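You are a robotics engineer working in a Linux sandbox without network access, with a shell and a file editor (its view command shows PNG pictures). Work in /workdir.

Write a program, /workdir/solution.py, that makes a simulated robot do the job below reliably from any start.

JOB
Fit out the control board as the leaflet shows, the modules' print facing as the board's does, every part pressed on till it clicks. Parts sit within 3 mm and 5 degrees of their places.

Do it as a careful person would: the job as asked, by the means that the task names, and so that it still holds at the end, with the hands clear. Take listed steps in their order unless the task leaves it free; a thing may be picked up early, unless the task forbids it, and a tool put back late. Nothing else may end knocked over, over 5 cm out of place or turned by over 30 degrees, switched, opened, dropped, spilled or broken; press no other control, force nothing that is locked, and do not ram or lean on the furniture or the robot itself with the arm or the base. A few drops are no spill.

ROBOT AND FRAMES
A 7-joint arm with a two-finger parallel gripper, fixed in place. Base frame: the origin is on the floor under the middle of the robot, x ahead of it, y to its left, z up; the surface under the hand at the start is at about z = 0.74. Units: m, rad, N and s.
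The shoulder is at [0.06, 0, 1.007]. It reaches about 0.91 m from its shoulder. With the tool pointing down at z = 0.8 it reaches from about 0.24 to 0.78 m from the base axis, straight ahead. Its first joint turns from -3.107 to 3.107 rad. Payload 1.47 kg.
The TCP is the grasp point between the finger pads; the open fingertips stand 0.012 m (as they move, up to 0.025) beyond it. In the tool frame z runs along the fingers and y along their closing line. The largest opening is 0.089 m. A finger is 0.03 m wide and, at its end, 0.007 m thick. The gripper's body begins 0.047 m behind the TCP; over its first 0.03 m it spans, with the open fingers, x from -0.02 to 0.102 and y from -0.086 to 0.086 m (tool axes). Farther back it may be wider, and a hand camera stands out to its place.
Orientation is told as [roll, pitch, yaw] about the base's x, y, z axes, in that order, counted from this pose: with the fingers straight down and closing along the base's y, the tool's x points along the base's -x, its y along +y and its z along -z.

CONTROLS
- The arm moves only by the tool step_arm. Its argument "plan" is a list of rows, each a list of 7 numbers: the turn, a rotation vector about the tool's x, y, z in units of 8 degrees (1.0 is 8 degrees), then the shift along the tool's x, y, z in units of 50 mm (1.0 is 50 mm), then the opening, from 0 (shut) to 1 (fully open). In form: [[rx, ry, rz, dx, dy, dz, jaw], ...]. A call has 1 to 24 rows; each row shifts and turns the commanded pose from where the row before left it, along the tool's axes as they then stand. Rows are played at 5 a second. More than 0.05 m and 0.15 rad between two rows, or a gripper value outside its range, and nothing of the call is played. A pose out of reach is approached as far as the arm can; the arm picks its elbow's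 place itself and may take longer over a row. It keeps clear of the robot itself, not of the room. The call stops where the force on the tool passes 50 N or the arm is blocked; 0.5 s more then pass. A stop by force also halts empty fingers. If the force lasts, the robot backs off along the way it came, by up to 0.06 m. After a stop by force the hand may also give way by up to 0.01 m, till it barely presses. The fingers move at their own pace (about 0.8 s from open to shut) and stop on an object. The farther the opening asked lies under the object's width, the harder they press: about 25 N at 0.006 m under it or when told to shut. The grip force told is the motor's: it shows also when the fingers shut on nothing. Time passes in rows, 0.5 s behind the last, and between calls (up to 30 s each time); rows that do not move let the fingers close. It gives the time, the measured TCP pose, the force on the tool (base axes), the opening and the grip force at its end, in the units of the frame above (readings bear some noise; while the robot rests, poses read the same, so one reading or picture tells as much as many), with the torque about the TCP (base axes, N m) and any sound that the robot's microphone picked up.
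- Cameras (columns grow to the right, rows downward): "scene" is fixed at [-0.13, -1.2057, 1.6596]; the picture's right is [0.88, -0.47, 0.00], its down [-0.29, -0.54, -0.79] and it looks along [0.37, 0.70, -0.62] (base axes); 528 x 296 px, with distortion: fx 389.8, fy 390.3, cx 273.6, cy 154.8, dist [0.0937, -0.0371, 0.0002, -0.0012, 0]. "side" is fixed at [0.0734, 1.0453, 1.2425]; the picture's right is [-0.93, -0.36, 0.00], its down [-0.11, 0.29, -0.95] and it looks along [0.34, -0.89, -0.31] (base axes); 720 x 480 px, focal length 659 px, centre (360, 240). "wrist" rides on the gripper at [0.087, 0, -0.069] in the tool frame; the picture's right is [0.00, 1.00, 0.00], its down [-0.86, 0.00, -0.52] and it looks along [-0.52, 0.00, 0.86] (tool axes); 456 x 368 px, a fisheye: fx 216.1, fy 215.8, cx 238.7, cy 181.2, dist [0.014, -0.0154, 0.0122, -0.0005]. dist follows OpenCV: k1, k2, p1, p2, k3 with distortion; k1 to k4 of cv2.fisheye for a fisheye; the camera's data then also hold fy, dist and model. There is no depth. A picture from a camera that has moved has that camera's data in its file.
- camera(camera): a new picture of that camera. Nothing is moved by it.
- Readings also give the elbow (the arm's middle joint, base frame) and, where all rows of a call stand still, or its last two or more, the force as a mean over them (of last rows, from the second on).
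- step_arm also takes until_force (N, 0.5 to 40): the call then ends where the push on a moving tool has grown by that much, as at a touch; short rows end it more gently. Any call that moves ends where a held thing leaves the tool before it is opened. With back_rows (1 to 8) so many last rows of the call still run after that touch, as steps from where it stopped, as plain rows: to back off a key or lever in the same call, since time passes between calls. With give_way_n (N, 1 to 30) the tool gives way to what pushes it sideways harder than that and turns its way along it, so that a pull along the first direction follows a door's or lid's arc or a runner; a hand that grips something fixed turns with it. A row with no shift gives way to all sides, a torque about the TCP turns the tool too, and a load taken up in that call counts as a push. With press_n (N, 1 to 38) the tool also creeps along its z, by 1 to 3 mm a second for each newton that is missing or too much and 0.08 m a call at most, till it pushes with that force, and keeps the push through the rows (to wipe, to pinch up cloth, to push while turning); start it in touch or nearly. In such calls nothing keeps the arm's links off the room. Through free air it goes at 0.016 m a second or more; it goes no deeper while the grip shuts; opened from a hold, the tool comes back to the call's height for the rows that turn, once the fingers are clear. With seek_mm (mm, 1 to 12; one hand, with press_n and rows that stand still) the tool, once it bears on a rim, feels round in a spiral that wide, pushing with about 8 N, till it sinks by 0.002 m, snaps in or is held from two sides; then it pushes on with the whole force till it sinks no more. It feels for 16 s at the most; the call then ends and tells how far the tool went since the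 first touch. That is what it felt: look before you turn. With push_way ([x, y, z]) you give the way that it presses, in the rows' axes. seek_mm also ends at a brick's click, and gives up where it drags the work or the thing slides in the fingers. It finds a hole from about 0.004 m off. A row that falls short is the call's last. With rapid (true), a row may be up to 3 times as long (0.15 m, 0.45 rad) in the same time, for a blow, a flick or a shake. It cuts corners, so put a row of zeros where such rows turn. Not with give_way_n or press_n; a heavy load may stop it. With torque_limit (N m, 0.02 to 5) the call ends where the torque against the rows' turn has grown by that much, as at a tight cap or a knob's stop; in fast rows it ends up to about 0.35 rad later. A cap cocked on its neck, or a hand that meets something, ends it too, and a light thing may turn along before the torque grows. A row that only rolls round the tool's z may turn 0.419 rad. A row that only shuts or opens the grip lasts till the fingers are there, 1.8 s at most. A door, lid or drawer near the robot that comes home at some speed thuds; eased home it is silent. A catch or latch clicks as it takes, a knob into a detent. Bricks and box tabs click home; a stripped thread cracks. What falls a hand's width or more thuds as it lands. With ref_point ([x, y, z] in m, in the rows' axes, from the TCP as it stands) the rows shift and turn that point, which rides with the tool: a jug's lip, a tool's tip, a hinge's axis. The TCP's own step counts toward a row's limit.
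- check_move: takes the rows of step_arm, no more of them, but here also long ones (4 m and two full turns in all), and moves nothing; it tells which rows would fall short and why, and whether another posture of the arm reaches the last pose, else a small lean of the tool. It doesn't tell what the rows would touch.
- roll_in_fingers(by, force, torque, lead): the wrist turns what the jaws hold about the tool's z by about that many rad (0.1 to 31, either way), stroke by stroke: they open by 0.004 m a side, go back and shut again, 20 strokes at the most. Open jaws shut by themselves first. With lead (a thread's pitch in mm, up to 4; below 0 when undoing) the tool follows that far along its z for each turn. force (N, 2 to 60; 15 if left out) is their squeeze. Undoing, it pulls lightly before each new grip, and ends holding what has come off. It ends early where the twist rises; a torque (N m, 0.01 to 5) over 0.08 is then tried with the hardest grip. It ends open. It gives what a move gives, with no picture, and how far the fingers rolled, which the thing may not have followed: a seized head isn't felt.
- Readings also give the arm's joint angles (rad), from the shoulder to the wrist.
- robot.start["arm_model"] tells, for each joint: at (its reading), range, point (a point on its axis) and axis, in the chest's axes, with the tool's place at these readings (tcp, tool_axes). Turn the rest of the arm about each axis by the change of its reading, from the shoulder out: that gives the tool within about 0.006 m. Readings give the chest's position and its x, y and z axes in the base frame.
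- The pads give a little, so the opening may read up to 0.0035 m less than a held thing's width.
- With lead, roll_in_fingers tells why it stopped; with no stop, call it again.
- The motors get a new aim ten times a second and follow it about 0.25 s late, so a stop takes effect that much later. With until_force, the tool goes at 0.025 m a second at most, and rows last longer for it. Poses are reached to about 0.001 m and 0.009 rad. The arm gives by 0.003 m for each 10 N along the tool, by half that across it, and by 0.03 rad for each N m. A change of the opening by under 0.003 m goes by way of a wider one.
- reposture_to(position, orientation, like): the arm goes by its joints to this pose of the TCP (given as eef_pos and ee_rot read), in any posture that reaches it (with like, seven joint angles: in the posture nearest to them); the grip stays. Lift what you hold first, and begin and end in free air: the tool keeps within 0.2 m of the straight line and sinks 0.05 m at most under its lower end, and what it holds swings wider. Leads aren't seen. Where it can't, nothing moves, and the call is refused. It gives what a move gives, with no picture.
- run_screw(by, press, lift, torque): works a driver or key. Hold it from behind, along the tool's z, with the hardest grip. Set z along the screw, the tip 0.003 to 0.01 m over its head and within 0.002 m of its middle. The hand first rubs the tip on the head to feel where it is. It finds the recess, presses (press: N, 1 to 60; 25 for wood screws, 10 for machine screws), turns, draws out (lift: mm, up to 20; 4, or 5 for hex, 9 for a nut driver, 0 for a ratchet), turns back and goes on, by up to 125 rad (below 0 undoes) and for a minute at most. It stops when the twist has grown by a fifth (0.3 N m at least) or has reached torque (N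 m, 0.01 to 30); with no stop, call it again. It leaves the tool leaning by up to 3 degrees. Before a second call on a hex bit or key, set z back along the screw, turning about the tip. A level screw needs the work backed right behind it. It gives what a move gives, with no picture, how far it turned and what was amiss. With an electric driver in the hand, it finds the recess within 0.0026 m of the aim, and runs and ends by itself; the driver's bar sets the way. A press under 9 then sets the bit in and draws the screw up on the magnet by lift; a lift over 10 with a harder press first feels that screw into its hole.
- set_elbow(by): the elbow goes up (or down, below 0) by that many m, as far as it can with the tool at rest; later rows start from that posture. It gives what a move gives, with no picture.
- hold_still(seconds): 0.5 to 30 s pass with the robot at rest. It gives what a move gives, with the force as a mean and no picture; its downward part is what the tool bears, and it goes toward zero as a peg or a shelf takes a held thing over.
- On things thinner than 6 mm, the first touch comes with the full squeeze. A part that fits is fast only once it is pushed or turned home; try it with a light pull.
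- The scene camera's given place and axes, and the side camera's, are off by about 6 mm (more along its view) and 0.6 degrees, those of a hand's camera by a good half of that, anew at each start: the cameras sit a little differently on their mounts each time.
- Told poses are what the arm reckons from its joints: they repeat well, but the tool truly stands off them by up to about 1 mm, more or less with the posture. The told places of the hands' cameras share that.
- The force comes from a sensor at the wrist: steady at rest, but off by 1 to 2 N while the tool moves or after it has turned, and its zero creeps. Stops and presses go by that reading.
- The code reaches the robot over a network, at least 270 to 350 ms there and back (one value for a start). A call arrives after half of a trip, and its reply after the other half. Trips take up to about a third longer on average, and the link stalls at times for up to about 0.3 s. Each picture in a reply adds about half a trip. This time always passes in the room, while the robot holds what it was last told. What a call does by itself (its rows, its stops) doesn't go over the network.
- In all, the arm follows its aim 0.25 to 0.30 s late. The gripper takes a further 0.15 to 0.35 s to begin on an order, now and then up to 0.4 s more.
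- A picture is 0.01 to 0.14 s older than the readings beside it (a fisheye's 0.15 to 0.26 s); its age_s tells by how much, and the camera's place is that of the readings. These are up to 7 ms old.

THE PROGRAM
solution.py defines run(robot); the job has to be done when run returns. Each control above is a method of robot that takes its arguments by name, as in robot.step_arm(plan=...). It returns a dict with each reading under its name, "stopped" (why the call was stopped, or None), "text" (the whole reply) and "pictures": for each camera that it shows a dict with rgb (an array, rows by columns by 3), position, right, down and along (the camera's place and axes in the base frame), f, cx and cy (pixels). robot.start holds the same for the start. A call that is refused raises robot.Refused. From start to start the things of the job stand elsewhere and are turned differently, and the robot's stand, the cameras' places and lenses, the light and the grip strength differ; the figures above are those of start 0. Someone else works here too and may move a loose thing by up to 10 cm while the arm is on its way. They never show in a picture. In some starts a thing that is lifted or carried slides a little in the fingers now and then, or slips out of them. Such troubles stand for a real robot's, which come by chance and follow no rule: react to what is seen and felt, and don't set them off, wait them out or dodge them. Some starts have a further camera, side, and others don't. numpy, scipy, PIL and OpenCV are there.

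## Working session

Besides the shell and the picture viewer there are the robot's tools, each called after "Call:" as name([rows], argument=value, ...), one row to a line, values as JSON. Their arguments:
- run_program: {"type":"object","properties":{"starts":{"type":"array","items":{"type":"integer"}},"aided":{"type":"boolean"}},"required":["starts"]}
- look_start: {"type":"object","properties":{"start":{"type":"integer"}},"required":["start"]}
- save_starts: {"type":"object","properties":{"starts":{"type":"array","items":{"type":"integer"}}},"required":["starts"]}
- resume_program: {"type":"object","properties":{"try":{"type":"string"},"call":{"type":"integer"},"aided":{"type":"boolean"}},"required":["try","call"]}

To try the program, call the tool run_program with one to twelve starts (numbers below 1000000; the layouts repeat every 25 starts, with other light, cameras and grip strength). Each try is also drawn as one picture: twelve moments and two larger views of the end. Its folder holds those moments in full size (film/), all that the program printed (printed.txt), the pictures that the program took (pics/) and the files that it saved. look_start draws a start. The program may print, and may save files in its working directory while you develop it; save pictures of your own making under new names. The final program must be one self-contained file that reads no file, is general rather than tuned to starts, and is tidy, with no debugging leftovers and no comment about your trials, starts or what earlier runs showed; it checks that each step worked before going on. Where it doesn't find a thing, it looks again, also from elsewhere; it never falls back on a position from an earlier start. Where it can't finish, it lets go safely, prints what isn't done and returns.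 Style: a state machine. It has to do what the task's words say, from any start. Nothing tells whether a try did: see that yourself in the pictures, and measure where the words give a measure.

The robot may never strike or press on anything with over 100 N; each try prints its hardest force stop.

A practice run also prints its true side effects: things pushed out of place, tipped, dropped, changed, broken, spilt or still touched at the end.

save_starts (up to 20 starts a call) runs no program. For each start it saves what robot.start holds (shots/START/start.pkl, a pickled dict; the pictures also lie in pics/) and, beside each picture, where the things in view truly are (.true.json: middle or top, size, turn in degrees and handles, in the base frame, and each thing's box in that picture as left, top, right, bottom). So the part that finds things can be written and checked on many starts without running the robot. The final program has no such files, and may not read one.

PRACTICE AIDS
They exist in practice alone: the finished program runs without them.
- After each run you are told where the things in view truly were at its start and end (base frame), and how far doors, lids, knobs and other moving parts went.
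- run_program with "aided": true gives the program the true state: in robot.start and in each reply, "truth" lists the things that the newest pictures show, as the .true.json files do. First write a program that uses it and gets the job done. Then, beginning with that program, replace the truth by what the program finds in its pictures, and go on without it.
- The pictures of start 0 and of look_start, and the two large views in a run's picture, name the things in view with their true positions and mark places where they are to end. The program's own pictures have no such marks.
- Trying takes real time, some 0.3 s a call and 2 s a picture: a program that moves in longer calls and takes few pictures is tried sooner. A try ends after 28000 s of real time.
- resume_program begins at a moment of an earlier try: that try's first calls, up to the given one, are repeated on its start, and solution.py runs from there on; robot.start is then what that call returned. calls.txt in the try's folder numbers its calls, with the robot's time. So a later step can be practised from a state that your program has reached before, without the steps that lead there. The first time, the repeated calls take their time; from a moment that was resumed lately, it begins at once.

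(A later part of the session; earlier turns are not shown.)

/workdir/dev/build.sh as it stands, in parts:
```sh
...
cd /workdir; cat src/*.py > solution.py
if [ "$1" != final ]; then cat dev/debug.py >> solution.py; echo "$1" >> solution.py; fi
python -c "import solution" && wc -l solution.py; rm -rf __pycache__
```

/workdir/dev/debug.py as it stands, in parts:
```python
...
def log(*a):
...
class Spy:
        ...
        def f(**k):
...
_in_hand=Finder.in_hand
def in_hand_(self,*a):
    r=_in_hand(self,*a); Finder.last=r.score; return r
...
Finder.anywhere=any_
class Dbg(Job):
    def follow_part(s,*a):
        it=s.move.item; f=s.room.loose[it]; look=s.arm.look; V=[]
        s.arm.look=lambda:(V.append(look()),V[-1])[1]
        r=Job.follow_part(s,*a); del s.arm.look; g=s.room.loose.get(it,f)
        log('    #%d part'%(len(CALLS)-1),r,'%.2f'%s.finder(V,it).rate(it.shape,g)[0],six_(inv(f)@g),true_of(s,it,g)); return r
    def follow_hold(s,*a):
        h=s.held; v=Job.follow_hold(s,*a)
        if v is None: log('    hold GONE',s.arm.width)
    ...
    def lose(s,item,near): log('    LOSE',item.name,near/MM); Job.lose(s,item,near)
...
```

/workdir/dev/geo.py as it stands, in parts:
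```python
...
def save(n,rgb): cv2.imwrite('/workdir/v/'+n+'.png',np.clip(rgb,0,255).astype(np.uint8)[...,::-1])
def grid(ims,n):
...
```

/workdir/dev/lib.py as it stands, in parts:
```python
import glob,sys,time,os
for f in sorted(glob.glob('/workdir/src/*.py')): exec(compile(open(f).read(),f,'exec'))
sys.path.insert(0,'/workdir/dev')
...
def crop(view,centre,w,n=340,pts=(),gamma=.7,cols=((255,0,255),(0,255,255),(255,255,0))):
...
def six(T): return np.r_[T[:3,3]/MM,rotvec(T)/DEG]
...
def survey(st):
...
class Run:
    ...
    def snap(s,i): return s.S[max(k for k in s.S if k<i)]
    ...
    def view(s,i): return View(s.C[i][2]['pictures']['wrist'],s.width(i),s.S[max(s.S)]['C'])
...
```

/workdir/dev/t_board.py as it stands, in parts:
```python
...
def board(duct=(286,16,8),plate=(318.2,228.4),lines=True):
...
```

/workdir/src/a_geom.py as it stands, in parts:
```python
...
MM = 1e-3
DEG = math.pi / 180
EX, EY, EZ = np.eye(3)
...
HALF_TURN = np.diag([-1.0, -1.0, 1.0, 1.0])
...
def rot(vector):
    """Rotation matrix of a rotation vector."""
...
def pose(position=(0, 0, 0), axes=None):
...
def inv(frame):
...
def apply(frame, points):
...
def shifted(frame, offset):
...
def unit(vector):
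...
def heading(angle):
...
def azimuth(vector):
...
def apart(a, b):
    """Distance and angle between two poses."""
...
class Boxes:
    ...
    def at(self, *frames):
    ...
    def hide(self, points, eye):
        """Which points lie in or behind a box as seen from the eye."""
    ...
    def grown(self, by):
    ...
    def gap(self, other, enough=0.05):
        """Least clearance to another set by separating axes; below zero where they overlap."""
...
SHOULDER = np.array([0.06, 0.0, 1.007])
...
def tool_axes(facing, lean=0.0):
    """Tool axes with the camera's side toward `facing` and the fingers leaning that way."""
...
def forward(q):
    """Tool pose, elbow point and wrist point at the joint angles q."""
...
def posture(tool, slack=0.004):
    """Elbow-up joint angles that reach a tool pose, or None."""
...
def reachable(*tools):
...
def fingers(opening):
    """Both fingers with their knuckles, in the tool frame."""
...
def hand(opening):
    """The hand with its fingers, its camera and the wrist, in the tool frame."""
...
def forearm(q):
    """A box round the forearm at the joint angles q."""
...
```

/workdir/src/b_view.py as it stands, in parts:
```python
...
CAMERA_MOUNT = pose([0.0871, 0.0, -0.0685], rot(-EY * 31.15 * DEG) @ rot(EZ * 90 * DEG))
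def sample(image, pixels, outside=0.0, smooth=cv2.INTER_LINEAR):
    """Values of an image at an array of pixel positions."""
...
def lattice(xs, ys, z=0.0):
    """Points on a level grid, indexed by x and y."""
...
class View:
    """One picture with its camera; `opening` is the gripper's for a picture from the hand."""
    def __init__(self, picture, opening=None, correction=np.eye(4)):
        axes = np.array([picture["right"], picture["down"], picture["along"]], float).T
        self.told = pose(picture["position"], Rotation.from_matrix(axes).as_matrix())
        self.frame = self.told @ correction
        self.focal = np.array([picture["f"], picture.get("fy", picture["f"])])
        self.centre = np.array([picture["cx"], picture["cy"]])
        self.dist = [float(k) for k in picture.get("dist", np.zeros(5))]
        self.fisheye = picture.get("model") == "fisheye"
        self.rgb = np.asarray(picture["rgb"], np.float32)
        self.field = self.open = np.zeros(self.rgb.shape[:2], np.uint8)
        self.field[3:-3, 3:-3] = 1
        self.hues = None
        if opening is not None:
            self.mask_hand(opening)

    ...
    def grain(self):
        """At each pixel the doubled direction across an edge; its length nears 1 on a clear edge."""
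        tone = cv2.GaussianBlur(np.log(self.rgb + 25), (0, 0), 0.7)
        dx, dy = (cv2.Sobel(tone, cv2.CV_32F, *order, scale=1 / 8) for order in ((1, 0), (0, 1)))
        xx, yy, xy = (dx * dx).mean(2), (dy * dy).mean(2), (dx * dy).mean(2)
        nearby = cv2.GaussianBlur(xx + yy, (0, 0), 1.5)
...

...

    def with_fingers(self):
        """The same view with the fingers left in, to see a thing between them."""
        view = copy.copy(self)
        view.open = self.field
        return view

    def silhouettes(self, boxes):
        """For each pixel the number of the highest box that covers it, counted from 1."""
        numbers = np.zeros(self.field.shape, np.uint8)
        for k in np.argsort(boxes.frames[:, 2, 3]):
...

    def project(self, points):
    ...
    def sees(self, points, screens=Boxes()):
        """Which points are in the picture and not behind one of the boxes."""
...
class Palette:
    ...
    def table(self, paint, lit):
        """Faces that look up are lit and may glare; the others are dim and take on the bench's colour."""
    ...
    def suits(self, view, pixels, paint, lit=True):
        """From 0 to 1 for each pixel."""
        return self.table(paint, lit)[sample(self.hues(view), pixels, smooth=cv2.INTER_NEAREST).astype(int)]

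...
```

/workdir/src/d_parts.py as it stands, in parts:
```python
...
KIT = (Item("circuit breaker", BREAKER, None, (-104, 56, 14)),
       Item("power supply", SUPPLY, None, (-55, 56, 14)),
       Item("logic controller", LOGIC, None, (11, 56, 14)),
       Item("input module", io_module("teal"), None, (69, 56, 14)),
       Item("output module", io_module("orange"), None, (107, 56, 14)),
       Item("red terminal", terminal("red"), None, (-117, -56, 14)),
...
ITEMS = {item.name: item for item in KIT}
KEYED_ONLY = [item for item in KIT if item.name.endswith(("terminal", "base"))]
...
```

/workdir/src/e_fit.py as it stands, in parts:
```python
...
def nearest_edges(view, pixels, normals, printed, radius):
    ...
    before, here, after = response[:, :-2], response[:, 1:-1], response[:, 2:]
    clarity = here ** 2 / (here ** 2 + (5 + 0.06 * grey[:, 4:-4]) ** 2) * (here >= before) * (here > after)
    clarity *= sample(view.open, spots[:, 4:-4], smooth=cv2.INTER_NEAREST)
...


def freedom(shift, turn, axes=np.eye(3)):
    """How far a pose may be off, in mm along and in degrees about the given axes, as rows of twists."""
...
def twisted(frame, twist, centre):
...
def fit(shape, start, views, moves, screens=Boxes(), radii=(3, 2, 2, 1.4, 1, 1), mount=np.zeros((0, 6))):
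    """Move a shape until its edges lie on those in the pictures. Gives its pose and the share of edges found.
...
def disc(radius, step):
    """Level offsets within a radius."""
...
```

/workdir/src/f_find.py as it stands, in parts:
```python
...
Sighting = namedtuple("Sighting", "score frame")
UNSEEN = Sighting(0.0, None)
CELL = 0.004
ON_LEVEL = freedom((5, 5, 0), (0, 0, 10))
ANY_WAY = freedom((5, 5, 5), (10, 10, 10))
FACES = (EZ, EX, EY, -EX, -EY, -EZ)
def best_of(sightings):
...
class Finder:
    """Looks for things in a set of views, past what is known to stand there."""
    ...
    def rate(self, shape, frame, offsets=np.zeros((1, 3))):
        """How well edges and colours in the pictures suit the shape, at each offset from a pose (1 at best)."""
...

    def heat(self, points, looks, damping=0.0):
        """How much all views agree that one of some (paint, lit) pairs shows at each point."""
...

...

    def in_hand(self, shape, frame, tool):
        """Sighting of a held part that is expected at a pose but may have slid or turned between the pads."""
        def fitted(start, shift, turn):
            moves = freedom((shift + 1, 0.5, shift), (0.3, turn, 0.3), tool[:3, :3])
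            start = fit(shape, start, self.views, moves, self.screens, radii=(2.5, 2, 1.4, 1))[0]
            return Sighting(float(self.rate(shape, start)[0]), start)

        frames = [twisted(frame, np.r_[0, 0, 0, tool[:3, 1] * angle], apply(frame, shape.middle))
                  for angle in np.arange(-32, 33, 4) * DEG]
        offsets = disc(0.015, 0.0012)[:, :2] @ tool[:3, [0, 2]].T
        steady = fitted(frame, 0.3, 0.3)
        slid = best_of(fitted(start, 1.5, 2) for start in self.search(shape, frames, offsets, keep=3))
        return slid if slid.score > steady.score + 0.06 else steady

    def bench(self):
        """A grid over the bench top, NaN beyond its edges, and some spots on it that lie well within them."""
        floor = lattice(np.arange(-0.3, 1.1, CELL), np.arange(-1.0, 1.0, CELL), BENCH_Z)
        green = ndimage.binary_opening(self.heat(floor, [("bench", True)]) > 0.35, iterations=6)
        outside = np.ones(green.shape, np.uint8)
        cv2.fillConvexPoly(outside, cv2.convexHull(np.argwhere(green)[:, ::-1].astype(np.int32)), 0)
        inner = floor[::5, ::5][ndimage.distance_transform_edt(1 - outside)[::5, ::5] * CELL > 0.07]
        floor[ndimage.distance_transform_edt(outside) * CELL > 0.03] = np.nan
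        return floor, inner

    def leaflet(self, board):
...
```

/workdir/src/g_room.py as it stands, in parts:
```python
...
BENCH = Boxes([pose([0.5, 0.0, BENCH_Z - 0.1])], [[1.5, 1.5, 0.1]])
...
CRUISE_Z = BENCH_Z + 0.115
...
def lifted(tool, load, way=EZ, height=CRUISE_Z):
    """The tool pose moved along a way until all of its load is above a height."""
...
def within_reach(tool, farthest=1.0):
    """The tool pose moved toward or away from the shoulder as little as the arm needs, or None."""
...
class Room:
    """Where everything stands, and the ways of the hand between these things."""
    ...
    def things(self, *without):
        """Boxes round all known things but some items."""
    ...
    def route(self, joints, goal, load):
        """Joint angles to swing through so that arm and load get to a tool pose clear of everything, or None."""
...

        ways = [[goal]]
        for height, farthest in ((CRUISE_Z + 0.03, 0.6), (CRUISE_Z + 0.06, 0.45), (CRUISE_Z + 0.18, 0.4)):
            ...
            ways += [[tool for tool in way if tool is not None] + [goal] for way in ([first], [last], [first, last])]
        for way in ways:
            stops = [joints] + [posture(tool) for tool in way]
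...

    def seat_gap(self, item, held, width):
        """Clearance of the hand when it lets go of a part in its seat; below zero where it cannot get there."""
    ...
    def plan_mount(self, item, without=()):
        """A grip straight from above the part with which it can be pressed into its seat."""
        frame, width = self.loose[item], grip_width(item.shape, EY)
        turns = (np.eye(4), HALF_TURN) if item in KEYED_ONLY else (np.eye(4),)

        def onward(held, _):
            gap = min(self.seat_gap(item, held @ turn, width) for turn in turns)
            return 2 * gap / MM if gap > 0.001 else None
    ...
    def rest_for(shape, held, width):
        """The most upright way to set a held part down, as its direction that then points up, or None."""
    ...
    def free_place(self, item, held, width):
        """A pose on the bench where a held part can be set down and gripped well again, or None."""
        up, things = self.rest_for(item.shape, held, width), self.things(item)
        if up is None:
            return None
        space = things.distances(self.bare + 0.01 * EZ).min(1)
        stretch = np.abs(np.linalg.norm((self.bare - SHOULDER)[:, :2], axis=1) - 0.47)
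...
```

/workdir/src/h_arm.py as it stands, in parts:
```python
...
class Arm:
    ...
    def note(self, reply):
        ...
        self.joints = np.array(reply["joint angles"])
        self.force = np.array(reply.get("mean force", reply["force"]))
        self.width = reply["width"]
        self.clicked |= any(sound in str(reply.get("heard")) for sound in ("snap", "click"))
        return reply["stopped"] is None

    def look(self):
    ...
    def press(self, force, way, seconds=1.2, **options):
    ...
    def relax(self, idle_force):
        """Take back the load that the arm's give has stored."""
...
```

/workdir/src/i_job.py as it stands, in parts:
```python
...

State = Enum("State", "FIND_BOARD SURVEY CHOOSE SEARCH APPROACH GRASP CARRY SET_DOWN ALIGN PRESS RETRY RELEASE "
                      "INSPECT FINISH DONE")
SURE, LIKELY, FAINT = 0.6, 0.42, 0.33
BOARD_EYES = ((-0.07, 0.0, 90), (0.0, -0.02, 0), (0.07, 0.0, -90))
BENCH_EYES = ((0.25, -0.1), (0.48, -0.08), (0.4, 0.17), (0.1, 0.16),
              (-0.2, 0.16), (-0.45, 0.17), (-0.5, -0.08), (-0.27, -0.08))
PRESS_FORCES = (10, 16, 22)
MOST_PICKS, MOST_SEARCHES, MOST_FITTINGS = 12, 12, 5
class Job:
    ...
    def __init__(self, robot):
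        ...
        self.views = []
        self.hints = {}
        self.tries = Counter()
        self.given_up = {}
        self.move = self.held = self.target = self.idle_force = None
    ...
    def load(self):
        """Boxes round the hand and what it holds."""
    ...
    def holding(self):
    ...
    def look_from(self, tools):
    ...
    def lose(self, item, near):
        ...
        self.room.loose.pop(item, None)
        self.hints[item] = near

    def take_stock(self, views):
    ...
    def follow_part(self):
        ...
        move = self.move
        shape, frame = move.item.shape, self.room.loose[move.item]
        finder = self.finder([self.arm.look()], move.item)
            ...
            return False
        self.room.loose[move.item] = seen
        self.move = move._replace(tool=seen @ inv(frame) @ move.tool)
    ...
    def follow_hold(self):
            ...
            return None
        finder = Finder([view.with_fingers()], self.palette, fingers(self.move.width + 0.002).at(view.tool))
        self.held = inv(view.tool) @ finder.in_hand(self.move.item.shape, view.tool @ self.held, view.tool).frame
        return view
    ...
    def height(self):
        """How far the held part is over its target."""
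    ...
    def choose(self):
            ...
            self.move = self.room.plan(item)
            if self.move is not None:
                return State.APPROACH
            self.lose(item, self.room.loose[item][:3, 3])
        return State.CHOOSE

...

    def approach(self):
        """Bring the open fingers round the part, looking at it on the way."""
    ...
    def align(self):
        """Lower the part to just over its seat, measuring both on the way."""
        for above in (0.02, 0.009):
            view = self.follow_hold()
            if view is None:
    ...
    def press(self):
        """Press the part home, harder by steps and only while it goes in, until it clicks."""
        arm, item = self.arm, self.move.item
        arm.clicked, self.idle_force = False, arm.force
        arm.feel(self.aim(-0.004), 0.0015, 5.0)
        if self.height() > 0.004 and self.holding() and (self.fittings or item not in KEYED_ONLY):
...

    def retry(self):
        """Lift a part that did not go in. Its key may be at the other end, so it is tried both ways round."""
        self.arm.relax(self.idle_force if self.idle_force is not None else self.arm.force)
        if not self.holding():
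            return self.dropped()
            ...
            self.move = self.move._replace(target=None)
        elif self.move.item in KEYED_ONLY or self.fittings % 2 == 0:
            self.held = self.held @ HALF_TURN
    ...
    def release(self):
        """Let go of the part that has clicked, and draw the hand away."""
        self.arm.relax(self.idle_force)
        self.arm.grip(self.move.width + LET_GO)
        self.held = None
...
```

View /workdir/v/a.png

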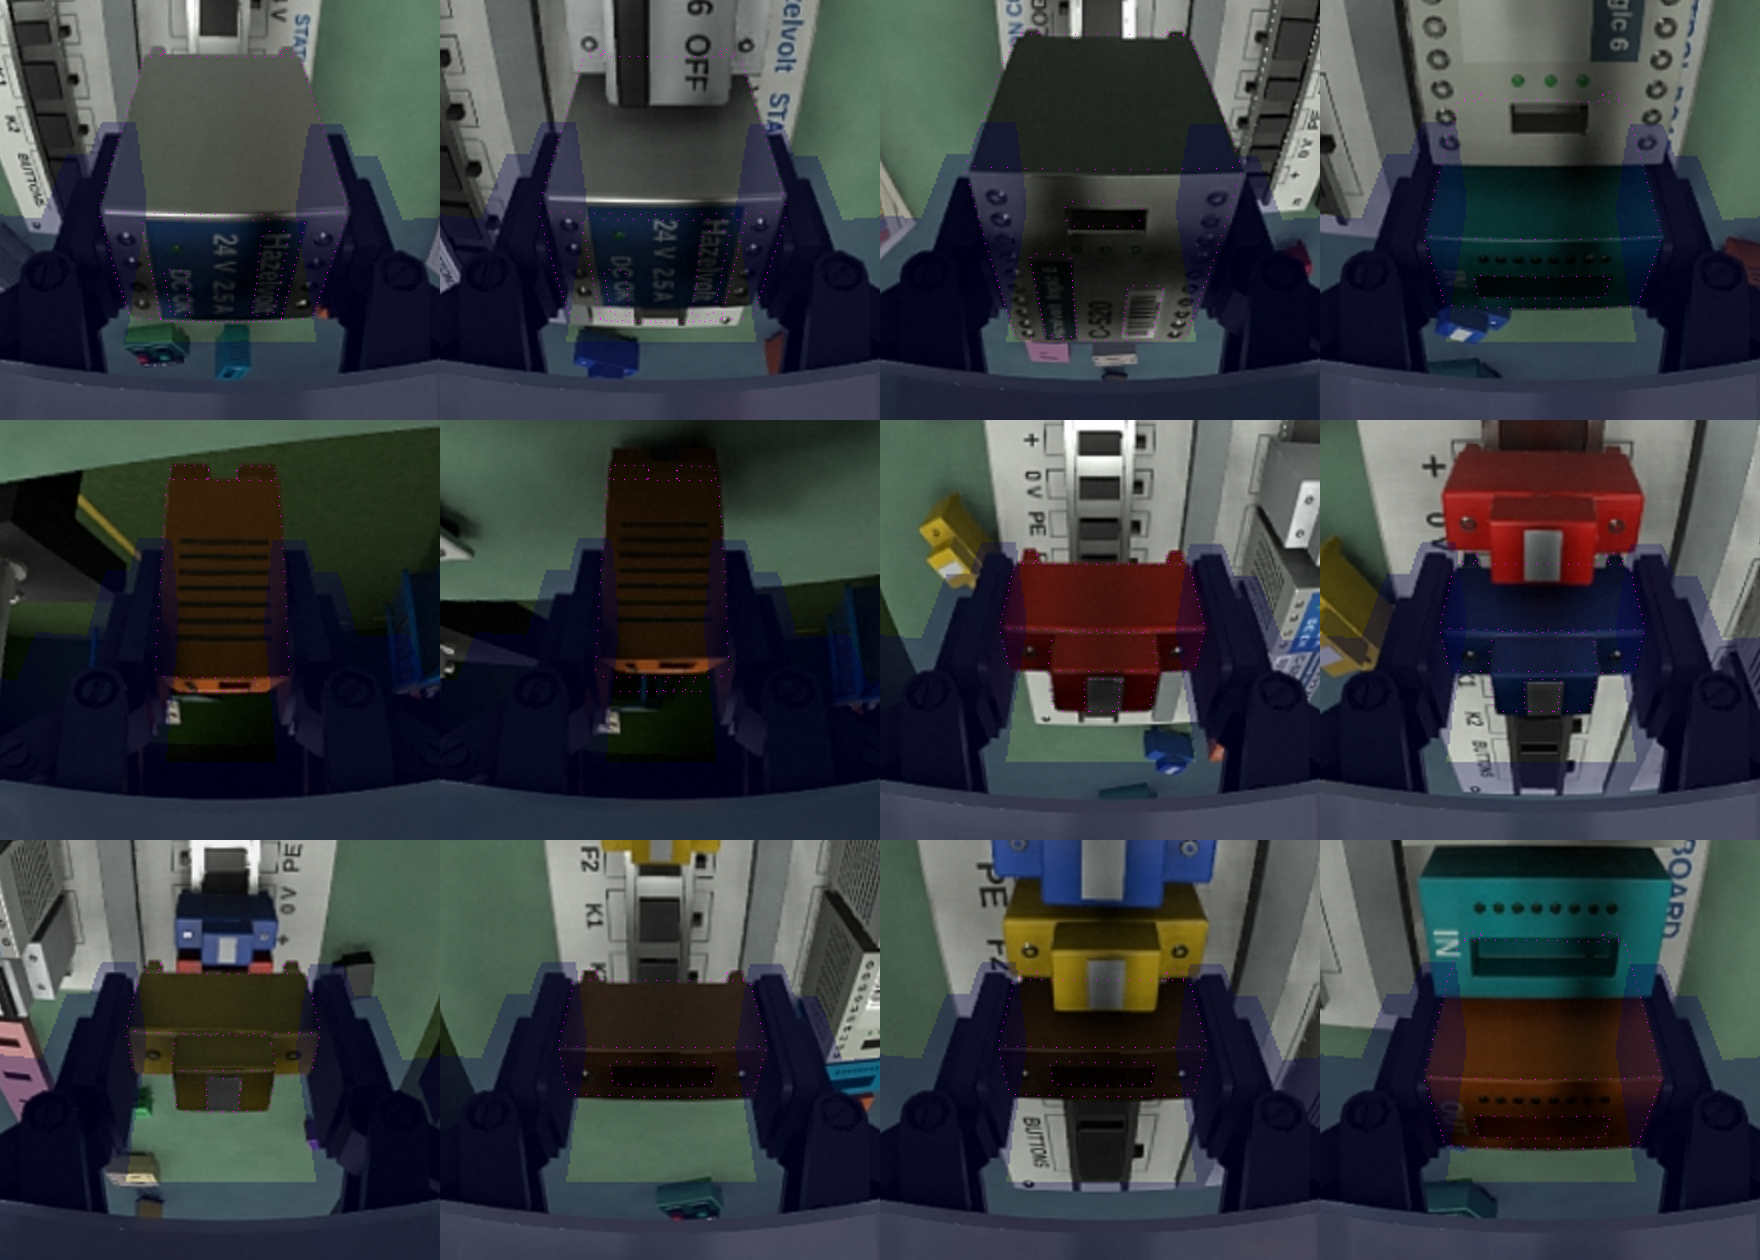

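```bash
cd /workdir/dev; export OMP_NUM_THREADS=1; cat > t4.py <<'E'
exec(open('/workdir/dev/lib.py').read())
L=pickle.load(open('../runs/005_start17/log.pkl','rb')); C=pose(np.array([-1.47,.08,.7])*MM,rot(np.array([-.46,.02,-.33])*DEG))
V=[View(e['pic'],.0888,C) for e in L if e['pic'].get('model')=='fisheye']
Fs=pickle.load(open('cal.pkl','rb'))[17][2]; ims=[]
for side in (1,-1):
  for k in (0,1):
    for i in range(5,11):
        F=Fs[i]; p=apply(F,[0,side*.0234,.002]); n=side*F[:3,1]
        def q(v):
            d=v.eye-p; r=np.linalg.norm(d); return max(0,5.5*(d@n)-1.6*d[2])/r**3*max(d@n,0)/r*v.sees(p[None])[0]
        v=sorted(V,key=q)[::-1][k]; d=v.eye-p; print(i,side,round(np.linalg.norm(d),3),round(np.arctan2(d[2],d@n)/DEG),end=' | ')
        ims.append(crop(v,p,.05,280,gamma=.5))
    print()
save('a',grid(ims,6))
E
python t4.py
```

```text
5 1 0.489 16 | 6 1 0.241 32 | 7 1 0.095 42 | 8 1 0.274 14 | 9 1 0.089 50 | 10 1 0.176 29 | 
5 1 0.212 68 | 6 1 0.135 58 | 7 1 0.273 27 | 8 1 0.157 60 | 9 1 0.196 44 | 10 1 0.122 57 | 
5 -1 0.095 43 | 6 -1 0.126 46 | 7 -1 0.251 17 | 8 -1 0.308 73 | 9 -1 0.164 23 | 10 -1 0.09 50 | 
5 -1 0.151 37 | 6 -1 0.172 40 | 7 -1 0.202 30 | 8 -1 0.416 167 | 9 -1 0.2 26 | 10 -1 0.261 35 | 
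```

View /workdir/v/a.png

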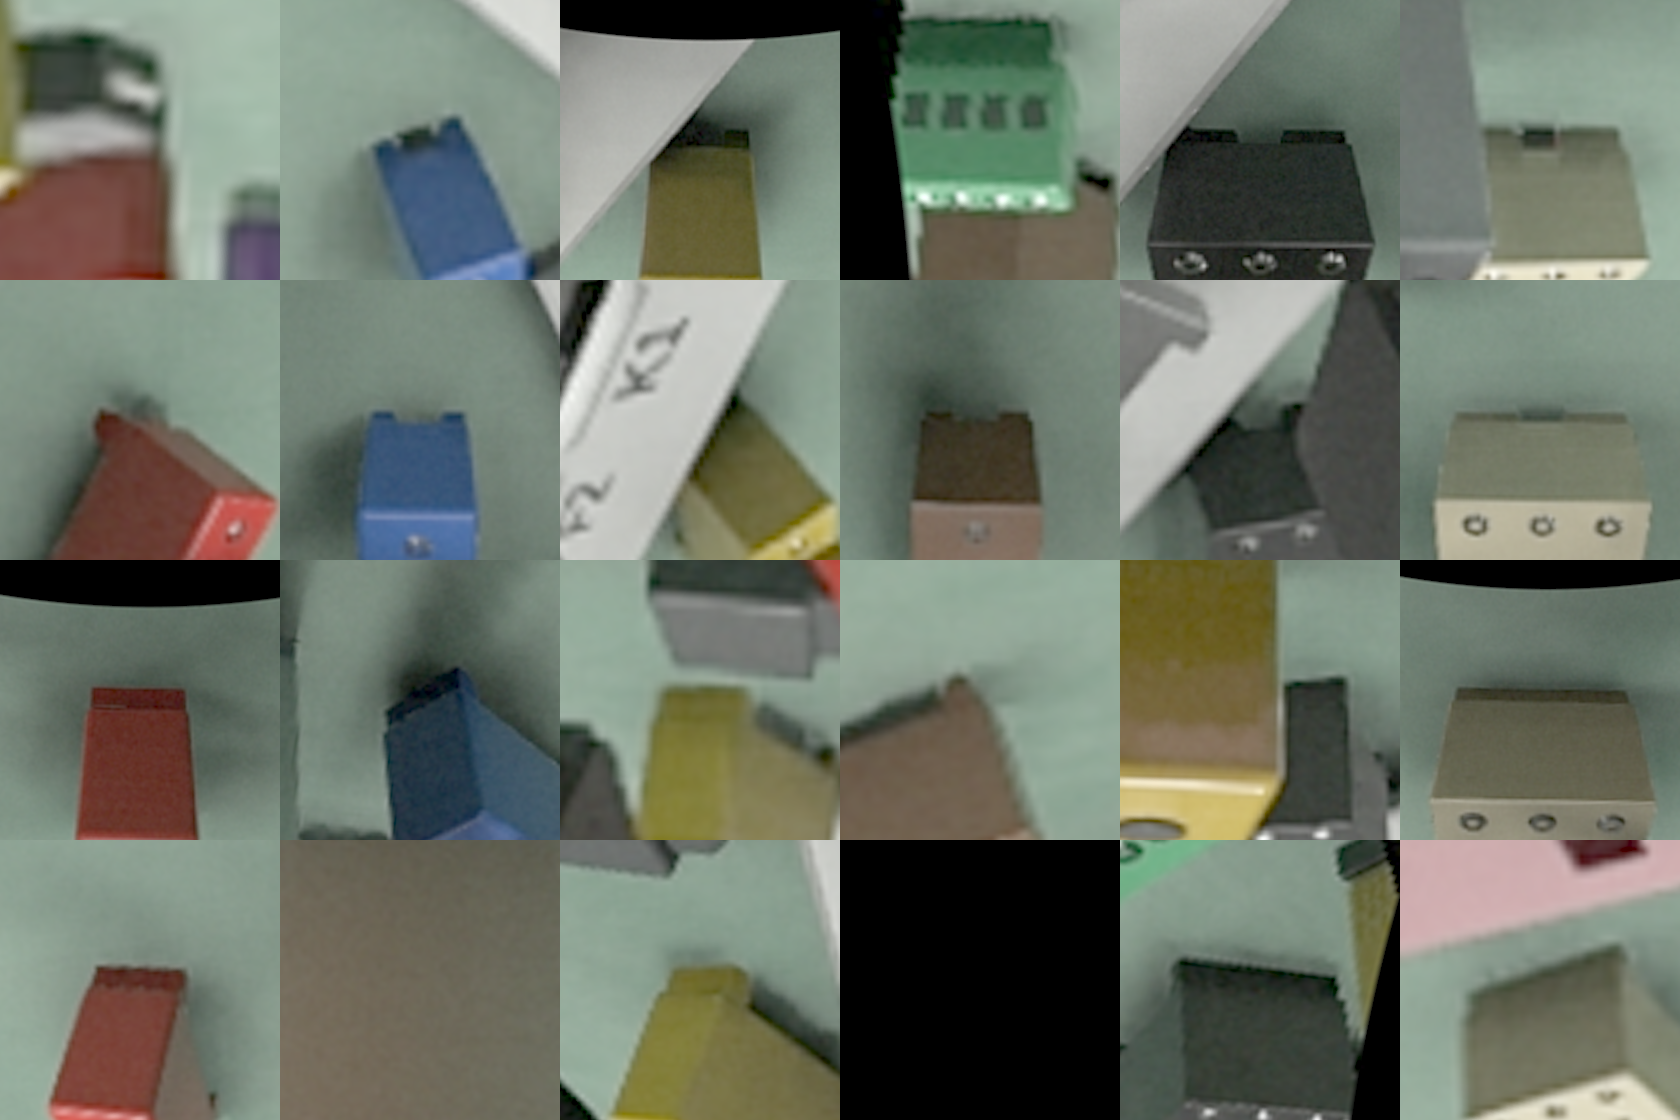

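```bash
cd /workdir; export OMP_NUM_THREADS=1; python - <<'E'
p='/workdir/src/f_find.py'; s=open(p).read()
s+='''

def lip_points(side):
    """Points across the middle of a module's lip at one end, from a little under it to a little over it."""
    return lattice(np.arange(-7, 8) * MM, np.arange(-2, 5.1, 0.5) * MM, side * 0.0234)[..., [0, 2, 1]]


def notch_contrast(view, frame, side):
    """How much the middle of a module's lip differs in colour from the lip on both sides of it."""
    tones = np.log(sample(view.rgb, view.project(apply(frame, lip_points(side)))) + 15)
    tones = ndimage.uniform_filter1d(tones, 4, axis=1)
    left, right = (tones[5:10].mean(0) - stub.mean(0) for stub in (tones[:3], tones[-3:]))
    return math.sqrt(max(0.0, np.sum(left * right, 1).max()))
'''
open(p,'w').write(s)
E
cd dev; cat > t4.py <<'E'
exec(open('/workdir/dev/lib.py').read())
L=pickle.load(open('../runs/005_start17/log.pkl','rb')); C=pose(np.array([-1.47,.08,.7])*MM,rot(np.array([-.46,.02,-.33])*DEG))
V17=[View(e['pic'],.0888,C) for e in L if e['pic'].get('model')=='fisheye']
out={}
for st in range(25):
    V,B,Fs,pal=survey(st); V=V+V17*(st==17); F_,G,R=pickle.load(open(f'/workdir/dev/det/{st}.pkl','rb'))
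    r=Room(); r.board,r.leaflet,r.strip=B,F_,G; r.loose={KIT[i]:f for i,(s,f) in R.items() if s>.4}
    for i in range(5,11):
      if Fs[i] is None: continue
      for side in (1,-1):
        F=Fs[i]; p=apply(F,[0,side*.0234,.002]); n=side*F[:3,1]; scr=r.things(KIT[i])
        for v in V:
            d=v.eye-p; el=np.arctan2(d[2],d@n)/DEG; dist=np.linalg.norm(d)
            if el<56 and dist<.42 and abs(d@F[:3,0])<.55*(d@n) and v.sees(apply(F,lip_points(side)).reshape(-1,3),scr.grown(.002)).all():
                G=fit(KIT[i].shape,F,[v],freedom((1,1,0),(0,0,2)),scr)[0]
                out.setdefault((i,side),[]).append((dist,notch_contrast(v,G,side)))
for k in sorted(out): print(k,' '.join('%.0f:%.0f'%(a*100,b*100) for a,b in sorted(out[k])))
E
python t4.py
```

```text
(5, -1) 10:13 15:8 17:24 18:10 22:19 29:8 31:25 35:30 36:28 38:17 38:36 39:16 41:20
(5, 1) 29:54 34:80 36:14 37:38 37:36 39:52 40:49
(6, -1) 37:12 37:42 38:38
(6, 1) 24:67 37:0 39:20
(7, -1) 29:14 29:12 41:13
(7, 1) 28:56 28:21 30:48 32:28 37:20 40:17
(8, -1) 38:11
(8, 1) 37:17 38:30 39:21 41:70 42:3
(9, -1) 20:16 31:7 38:5
(9, 1) 9:89 32:73 36:105
(10, -1) 9:8 26:8 35:4 38:4 39:14 39:13 41:11
(10, 1) 40:47
```

```bash
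cd /workdir; export OMP_NUM_THREADS=1; cat > dev/ed.py <<'E'
import glob
def sub(a,b,n=1):
    hits=[f for f in glob.glob('/workdir/src/*.py') if a in open(f).read()]
    assert len(hits)==1,(hits,a[:60]); s=open(hits[0]).read(); assert n==0 or s.count(a)==n,(s.count(a),a[:60]); open(hits[0],'w').write(s.replace(a,b))
def span(a,z,b):
    hits=[f for f in glob.glob('/workdir/src/*.py') if a in open(f).read()]
    assert len(hits)==1,(hits,a[:60]); s=open(hits[0]).read(); assert s.count(a)==1,a; i=s.index(a); j=s.index(z,i+1) if z else len(s); open(hits[0],'w').write(s[:i]+b+s[j:])
E
cd dev; python - <<'E'
from ed import *
sub('''        self.hues = None
''','''        self.hues = None
        self.shaded = False
''')
sub("np.log(self.rgb + 25), (0, 0), 0.7)","np.log(self.rgb + (10 if self.shaded else 25)), (0, 0), 0.7)")
span("    def with_fingers","    def silhouettes",'''    def with_fingers(self):
        """The same view with the fingers left in, to see a thing in the shade between them."""
        view = copy.copy(self)
        view.open, view.shaded = self.field, True
        vars(view).pop("grain", None)
        return view

''')
sub("(here ** 2 + (5 + 0.06 * grey[:, 4:-4]) ** 2) * (here >= before) * (here > after)","(here ** 2 + faint ** 2) * (here >= before) * (here > after)")
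sub("    clarity = here ** 2","    faint = (2.5 if view.shaded else 5) + 0.06 * grey[:, 4:-4]\n    clarity = here ** 2")
sub('''        return self.table(paint, lit)[sample(''','''        table = np.maximum(self.table(paint, True), self.table(paint, False)) if view.shaded else self.table(paint, lit)
        return table[sample(''')
span("    def in_hand","    def bench",'''    def in_hand(self, shape, frame, tool):
        """Sighting of a held part that is expected at a pose but may have slid between the pads, mostly downward."""
        middle = apply(frame, shape.middle)

        def doubt(offsets, angle):
            drop = np.maximum(-offsets[..., 2:], 0)
            return 12 * np.linalg.norm(offsets + drop * EZ, axis=-1) + 2 * drop[..., 0] + 0.35 * abs(angle)

        def fitted(start, shift, turn):
            moves = freedom((shift + 0.7, 0.3, shift), (0.2, turn, 0.2), tool[:3, :3])
            end = fit(shape, start, self.views, moves, self.screens, radii=(2.5, 2, 1.4, 1))[0]
            return Sighting(self.rate(shape, end)[0] - doubt(apply(end, shape.middle) - middle, apart(frame, end)[1]), end)

        offsets, starts = disc(0.018, 0.001)[:, :2] @ tool[:3, [0, 2]].T, []
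        for angle in np.arange(-30, 31, 3) * DEG:
            turned = twisted(frame, np.r_[0, 0, 0, tool[:3, 1] * angle], middle)
            near = offsets[doubt(offsets, angle) < 0.25]
            scores = self.rate(shape, turned, near) - doubt(near, angle)
            starts.append(Sighting(scores.max(), shifted(turned, near[scores.argmax()])))
        steady = fitted(frame, 0.3, 0.3)
        slid = best_of(fitted(start.frame, 1.0, 1.5) for start in sorted(starts, key=lambda start: -start.score)[:3])
        return slid if slid.score > steady.score + 0.04 else steady

''')
sub('''        finder = Finder([view.with_fingers()], self.palette, fingers(self.move.width + 0.002).at(view.tool))
''','''        screens = fingers(self.move.width + 0.002).at(view.tool) + self.room.things().near(view.tool[:3, 3], 0.12).grown(MM)
        finder = Finder([view.with_fingers()], self.palette, screens)
''')
# routes
span("        ways = [[goal]]","        for way in ways:",'''        def inward(tool, share, height):
            middle = SHOULDER + 0.4 * EX if self.board is None else self.board[:3, 3]
            return within_reach(lifted(shifted(tool, share * (middle - tool[:3, 3]) * (1, 1, 0)), load, EZ, height))

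        ways = [[goal]]
        for share, rise in ((0.0, 0.03), (0.35, 0.03), (0.7, 0.06), (0.3, 0.2), (1.0, 0.2)):
            first, last = (inward(tool, share, CRUISE_Z + rise) for tool in (forward(joints)[0], goal))
            ways += [[tool for tool in way if tool is not None] + [goal] for way in ([first], [last], [first, last])]
''')
sub('''    def seat_gap(''','''    def end_on(self, item, opening, joints):
        """A free tool pose near some joint angles that shows the lip at one end of a module, and which end."""
        frame, things, others = self.loose[item], self.things() + BENCH, self.things(item).grown(0.002)
        options = []
        for side, skew, distance in itertools.product((1, -1), (0, 20, -20), (0.16, 0.19, 0.23)):
            lip = apply(frame, lip_points(side)[:, 6])
            eye = lip[7] + distance * unit(heading(azimuth(side * frame[:3, 1]) + skew * DEG) + EZ)
            if others.hide(lip, eye).any():
                continue
            for turn, lean in itertools.product(range(-150, 151, 30), (-20, 0, 25, 45)):
                axes = tool_axes(azimuth(eye - SHOULDER) + turn * DEG, lean * DEG)
                tool = pose(eye - axes @ CAMERA_MOUNT[:3, 3], axes)
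                if unit(lip[7] - eye) @ axes @ CAMERA_MOUNT[:3, 2] > 0.75 and reachable(tool):
                    options.append((np.abs(posture(tool) - joints).max() + 15 * distance + abs(skew) / 60, tool, side))
        for _, tool, side in sorted(options, key=lambda option: option[0]):
            lip, eye = apply(frame, lip_points(side)[:, 6]), apply(tool, CAMERA_MOUNT[:3, 3])
            if ((hand(opening).at(tool) + forearm(posture(tool))).gap(things) > 0.025
                    and not fingers(opening).grown(0.002).at(tool).hide(lip, eye).any()
                    and apply(inv(tool @ CAMERA_MOUNT), lip[7])[1] < 0.45 * np.linalg.norm(lip[7] - eye)):
                return tool, side
        return None, 0

    def seat_gap(''')
sub('''        turns = (np.eye(4), HALF_TURN) if item in KEYED_ONLY else (np.eye(4),)
''','')
sub("gap = min(self.seat_gap(item, held @ turn, width) for turn in turns)","gap = self.seat_gap(item, held, width)")
sub('SEARCH APPROACH GRASP CARRY SET_DOWN ALIGN PRESS RETRY RELEASE "\n                      "INSPECT','SEARCH READ_KEY APPROACH GRASP CARRY SET_DOWN ALIGN PRESS RETRY "\n                      "RELEASE INSPECT')
sub('''        self.hints = {}
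''','''        self.hints = {}
        self.keys_read = set()
''')
sub('''        self.hints[item] = near
''','''        self.keys_read.discard(item)
        self.hints[item] = near
''')
sub('''            if self.move is not None:
                return State.APPROACH
''','''            if self.move is not None:
                unread = self.move.target is not None and item in KEYED_ONLY and item not in self.keys_read
                return State.READ_KEY if unread else State.APPROACH
''')
sub('''    def approach(self):''','''    def read_key(self):
        """Look at one end of a module without print for the notch that tells which way round it goes."""
        room, item = self.room, self.move.item
        tool, side = room.end_on(item, round(self.arm.width, 3), posture(self.move.hover))
        self.keys_read.add(item)
        for view in self.look_from([tool]):
            frame = self.finder([view], item).confirm(item.shape, room.loose[item])
            if frame is None:
                self.lose(item, room.loose[item][:3, 3])
            elif (notch_contrast(view, frame, side) > 0.33) != (side > 0):
                room.loose[item] = room.loose[item] @ HALF_TURN
        return State.CHOOSE

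    def approach(self):''')
span("        shape, frame = move.item.shape, self.room.loose","        self.room.loose[move.item] = seen",'''        frame = self.room.loose[move.item]
        seen = self.finder([self.arm.look()], move.item).confirm(move.item.shape, frame)
        if seen is None:
            return False
''')
sub('''    def heat(self''','''    def confirm(self, shape, frame):
        """The pose of a resting part made exact, or None if the part does not show there."""
        seen = fit(shape, frame, self.views, freedom((1, 1, 0), (0, 0, 2)), self.screens)[0]
        distance, angle = apart(frame, seen)
        score, reverse = (self.rate(shape, seen @ turn)[0] for turn in (np.eye(4), HALF_TURN))
        return seen if score > max(FAINT, reverse - 0.07) and distance < 0.004 and angle < 8 * DEG else None

    def heat(self''')
sub("SURE, LIKELY, FAINT = 0.6, 0.42, 0.33\n","")
sub("CELL = 0.004\n","SURE, LIKELY, FAINT = 0.6, 0.42, 0.3\nCELL = 0.004\n")
span("        arm, item = self.arm, self.move.item\n        arm.clicked","    def retry",'''        arm = self.arm
        arm.clicked, self.idle_force = False, arm.force
        arm.press(PRESS_FORCE, -EZ, 2.4)
        if not arm.clicked and self.holding() and self.height() > 0.0035:
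            arm.relax(self.idle_force)
            arm.press(PRESS_FORCE, -EZ, seek_mm=3)
        if not arm.clicked and self.holding() and self.height() < 0.0045:
            arm.press(FIRM_FORCE, -EZ)
        return State.RELEASE if arm.clicked else State.RETRY

''')
sub("PRESS_FORCES = (10, 16, 22)","PRESS_FORCE, FIRM_FORCE = 16, 23")
sub("elif self.move.item in KEYED_ONLY or self.fittings % 2 == 0:","elif self.fittings % 2 == 0:")
sub('''        self.arm.relax(self.idle_force if self.idle_force is not None else self.arm.force)
''','''        self.arm.relax(self.idle_force)
''')
sub('''        for above in (0.02, 0.009):
''','''        self.idle_force = self.arm.force
        for above in (0.02, 0.009):
''')
sub("        arm.clicked, self.idle_force = False, arm.force\n","        arm.clicked = False\n")
sub("return reply[\"stopped\"] is None","return reply[\"stopped\"] is None")
sub('np.array(reply.get("mean force", reply["force"]))','np.array(reply["force"])')
sub('''        up, things = self.rest_for(item.shape, held, width), self.things(item)
        if up is None:
            return None
''','''        up, things = self.rest_for(item.shape, held, width), self.things(item)
        if up is None:
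            up = min(FACES, key=lambda face: held[2, :3] @ face)
''')
s=open('debug.py').read()
s=s.replace("class Dbg(Job):",'''_notch=notch_contrast
def notch_contrast(v,f,side):
    r=_notch(v,f,side); log('    #%d notch side %d %.2f dist %.2f'%(len(CALLS)-1,side,r,np.linalg.norm(v.eye-f[:3,3]))); return r
class Dbg(Job):''')
open('debug.py','w').write(s)
E
cat > t_hold.py <<'E'
exec(open('/workdir/dev/lib.py').read())
import re
for name in sys.argv[1:]:
  r=Run(name)
  for l in open(glob.glob(f'../runs/{name}/log.txt')[0]):
    m=re.match(r'\s+#(\d+) hold',l)
    if not m: continue
    i=int(m[1]); v=r.view(i); d=r.snap(i); it=ITEMS[d['move'][0]]; F=v.tool@d['held']; t=time.time()
    scr=fingers(d['move'][3]+.002).at(v.tool)+r.room(i).things().near(v.tool[:3,3],.12).grown(MM)
    g=Finder([v.with_fingers()],r.pal,scr).in_hand(it.shape,F,v.tool)
    print(i,it.name,'%.2f %.1fs'%(g.score,time.time()-t),np.round(six(inv(F)@g.frame),1))
E
python t_hold.py 011_start17 | sed 's/  */ /g'; cat > t4.py <<'E'
exec(open('/workdir/dev/lib.py').read())
for st in range(0,25,2):
    B=pickle.load(open('/workdir/dev/cal.pkl','rb'))[st][0]; F,G,R=pickle.load(open(f'/workdir/dev/det/{st}.pkl','rb'))
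    r=Room(); r.board,r.leaflet,r.strip=B,F,G; r.loose={KIT[i]:f for i,(s,f) in R.items() if s>.4 and i>4}; r.mounted=list(KIT[:5]); o=[]
    for it in KEYED_ONLY:
        m=r.plan_mount(it); t=time.time()
        if m:
            T,side=r.end_on(it,.058,posture(m.hover))
            o.append('NONE' if T is None else '%.2f/%.1f/%d/%.1fs'%(np.linalg.norm((T@CAMERA_MOUNT-r.loose[it])[:3,3]),abs(posture(T)-posture(m.hover)).max(),len(r.route(posture(T),m.hover,hand(.058)) or []),time.time()-t))
        del r.loose[it]; r.mounted.append(it)
    print(st,*o)
E
python t4.py
```

```text
32 circuit breaker 0.58 0.3s [ 0.3 0.3 0.1 0. -0.1 -0.1]
34 circuit breaker 0.62 0.2s [ 0.3 0.3 0.1 0. -0. -0.1]
49 power supply 0.63 0.3s [-0.6 0.3 -0.1 -0.1 0.2 -0. ]
51 power supply 0.50 0.3s [-0.1 0.3 -3.9 -0.1 -0.2 -0. ]
54 power supply 0.50 0.3s [ 7.2 -0.3 -6.9 -0.1 -20.5 0. ]
56 power supply 0.49 0.3s [ 7.4 -0.1 -7. 0.1 -21. 0. ]
68 power supply 0.62 0.3s [-1.3 0.3 0.3 -0.1 0.1 -0. ]
70 power supply 0.66 0.3s [-1.1 0.3 0.2 -0.1 0. 0. ]
85 logic controller 0.59 0.3s [-0.7 -0.4 0.4 -0.1 -0.2 -0.3]
87 logic controller 0.60 0.3s [-0.5 -0.4 0.4 -0.1 -0.2 -0.3]
102 input module 0.83 0.2s [-0.3 0.3 0.2 -0.1 -0.1 0. ]
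104 input module 0.81 0.2s [-0.2 0.3 0.1 -0.1 -0.2 0. ]
134 output module 0.58 0.2s [ 0.3 -0.5 0.8 -0.3 0. -0.1]
136 output module 0.56 0.2s [ 0.4 -0.3 0.5 -0.1 -0. -0.1]
149 output module 0.80 0.2s [ 0.3 0.4 0.1 0. -0.1 -0. ]
151 output module 0.68 0.2s [ 0.3 1.9 -5.4 2.2 -0. -0.1]
163 output module 0.76 0.2s [-0.2 0.3 0.2 -0.1 -0.1 0. ]
165 output module 0.65 0.2s [-0. 0.4 0.1 -0.1 -0.2 0. ]
180 red terminal 0.72 0.2s [-0. 0.4 0.1 -0.1 0.2 -0. ]
182 red terminal 0.72 0.2s [-0.1 0.5 0.2 -0.1 0.2 -0. ]
189 red terminal 0.75 0.2s [ 0.3 0. 0. 0. -0.1 0. ]
191 red terminal 0.80 0.2s [ 0.3 -0. 0. 0. -0.1 0. ]
199 red terminal 0.70 0.2s [ 0. -0. 0.1 -0. 0.2 -0. ]
201 red terminal 0.73 0.2s [ 0. -0. 0.1 -0. 0.1 -0. ]
218 blue terminal 0.80 0.2s [ 1.1 0.4 0. -0.1 -0.2 0. ]
220 blue terminal 0.67 0.2s [ 0.9 0.4 0.1 -0.1 -0.1 -0. ]
227 blue terminal 0.72 0.2s [-0.3 -0. 0.2 0. -0.1 0. ]
229 blue terminal 0.76 0.2s [-0.3 -0. 0.2 0. -0.1 0. ]
237 blue terminal 0.83 0.2s [-0. -0.1 0. 0. 0.2 -0. ]
239 blue terminal 0.64 0.2s [ 0.1 -0.1 0.1 -0. 0.2 -0. ]
254 yellow terminal 0.73 0.2s [ 0.2 0.3 -0. -0.2 0.1 0. ]
256 yellow terminal 0.66 0.2s [ 0.2 0.4 -0. -0.1 0.1 0. ]
284 yellow terminal 0.71 0.2s [ 0.6 0.2 -0.3 -0. -0.1 -0. ]
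286 yellow terminal 0.62 0.2s [ 0.5 0.2 -0.2 -0.1 -0. 0. ]
293 yellow terminal 0.60 0.2s [-0.1 -0. -0.2 0. 0.1 -0. ]
295 yellow terminal 0.69 0.2s [-0.1 -0. -0.2 -0. 0.1 -0. ]
310 fuse base 0.66 0.2s [ 0.8 0.3 0.5 -0. 0.1 0. ]
312 fuse base 0.07 0.1s [ 1.2 0.2 0.3 -0. 0.1 0. ]
0 0.18/0.3/1/0.1s 0.18/0.9/1/0.1s 0.18/0.6/1/0.1s 0.21/0.7/1/0.1s
2 0.21/0.8/1/0.1s 0.18/0.3/1/0.1s 0.18/0.3/1/0.1s 0.18/0.9/1/0.1s 0.18/0.8/1/0.1s
4 0.18/0.7/1/0.0s NONE 0.18/0.6/1/0.1s 0.18/0.6/1/0.1s 0.18/0.7/1/0.1s
6 0.18/0.7/1/0.1s 0.18/0.6/1/0.1s 0.21/0.6/1/0.1s 0.18/0.9/1/0.1s 0.18/0.6/1/0.1s 0.18/1.1/1/0.1s
8 0.25/0.9/1/0.1s 0.18/1.0/1/0.1s 0.18/0.7/1/0.1s 0.18/0.3/1/0.1s 0.18/1.1/1/0.1s
10 0.25/0.3/2/0.1s 0.18/0.5/1/0.1s 0.18/0.3/1/0.1s 0.18/0.5/1/0.1s 0.21/0.7/1/0.1s
12 0.18/0.2/1/0.1s 0.18/0.4/1/0.1s 0.18/0.3/1/0.1s 0.18/1.2/1/0.1s 0.21/0.6/1/0.1s 0.18/0.4/1/0.1s
14 0.18/0.6/1/0.1s 0.21/0.6/1/0.1s 0.18/0.7/1/0.1s 0.18/0.7/1/0.1s 0.18/0.7/1/0.0s
16 0.18/0.4/1/0.1s 0.18/0.8/1/0.1s 0.18/0.2/1/0.1s 0.18/1.0/1/0.1s 0.18/0.8/1/0.1s 0.18/0.2/1/0.1s
18 0.18/0.7/1/0.1s 0.18/0.4/1/0.1s 0.18/0.6/1/0.1s 0.21/0.5/1/0.1s 0.21/2.6/1/0.1s
20 0.18/0.8/1/0.1s 0.21/0.3/1/0.0s 0.18/1.6/1/0.1s 0.18/0.5/1/0.1s 0.18/0.8/1/0.1s 0.18/0.8/1/0.1s
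22 0.25/0.9/1/0.1s 0.21/0.7/1/0.1s 0.21/1.2/1/0.1s 0.18/1.1/1/0.1s 0.18/1.1/1/0.1s
24 0.18/1.4/1/0.1s 0.18/0.7/1/0.1s 0.21/0.9/1/0.1s 0.18/1.0/1/0.1s 0.18/0.7/1/0.1s
```

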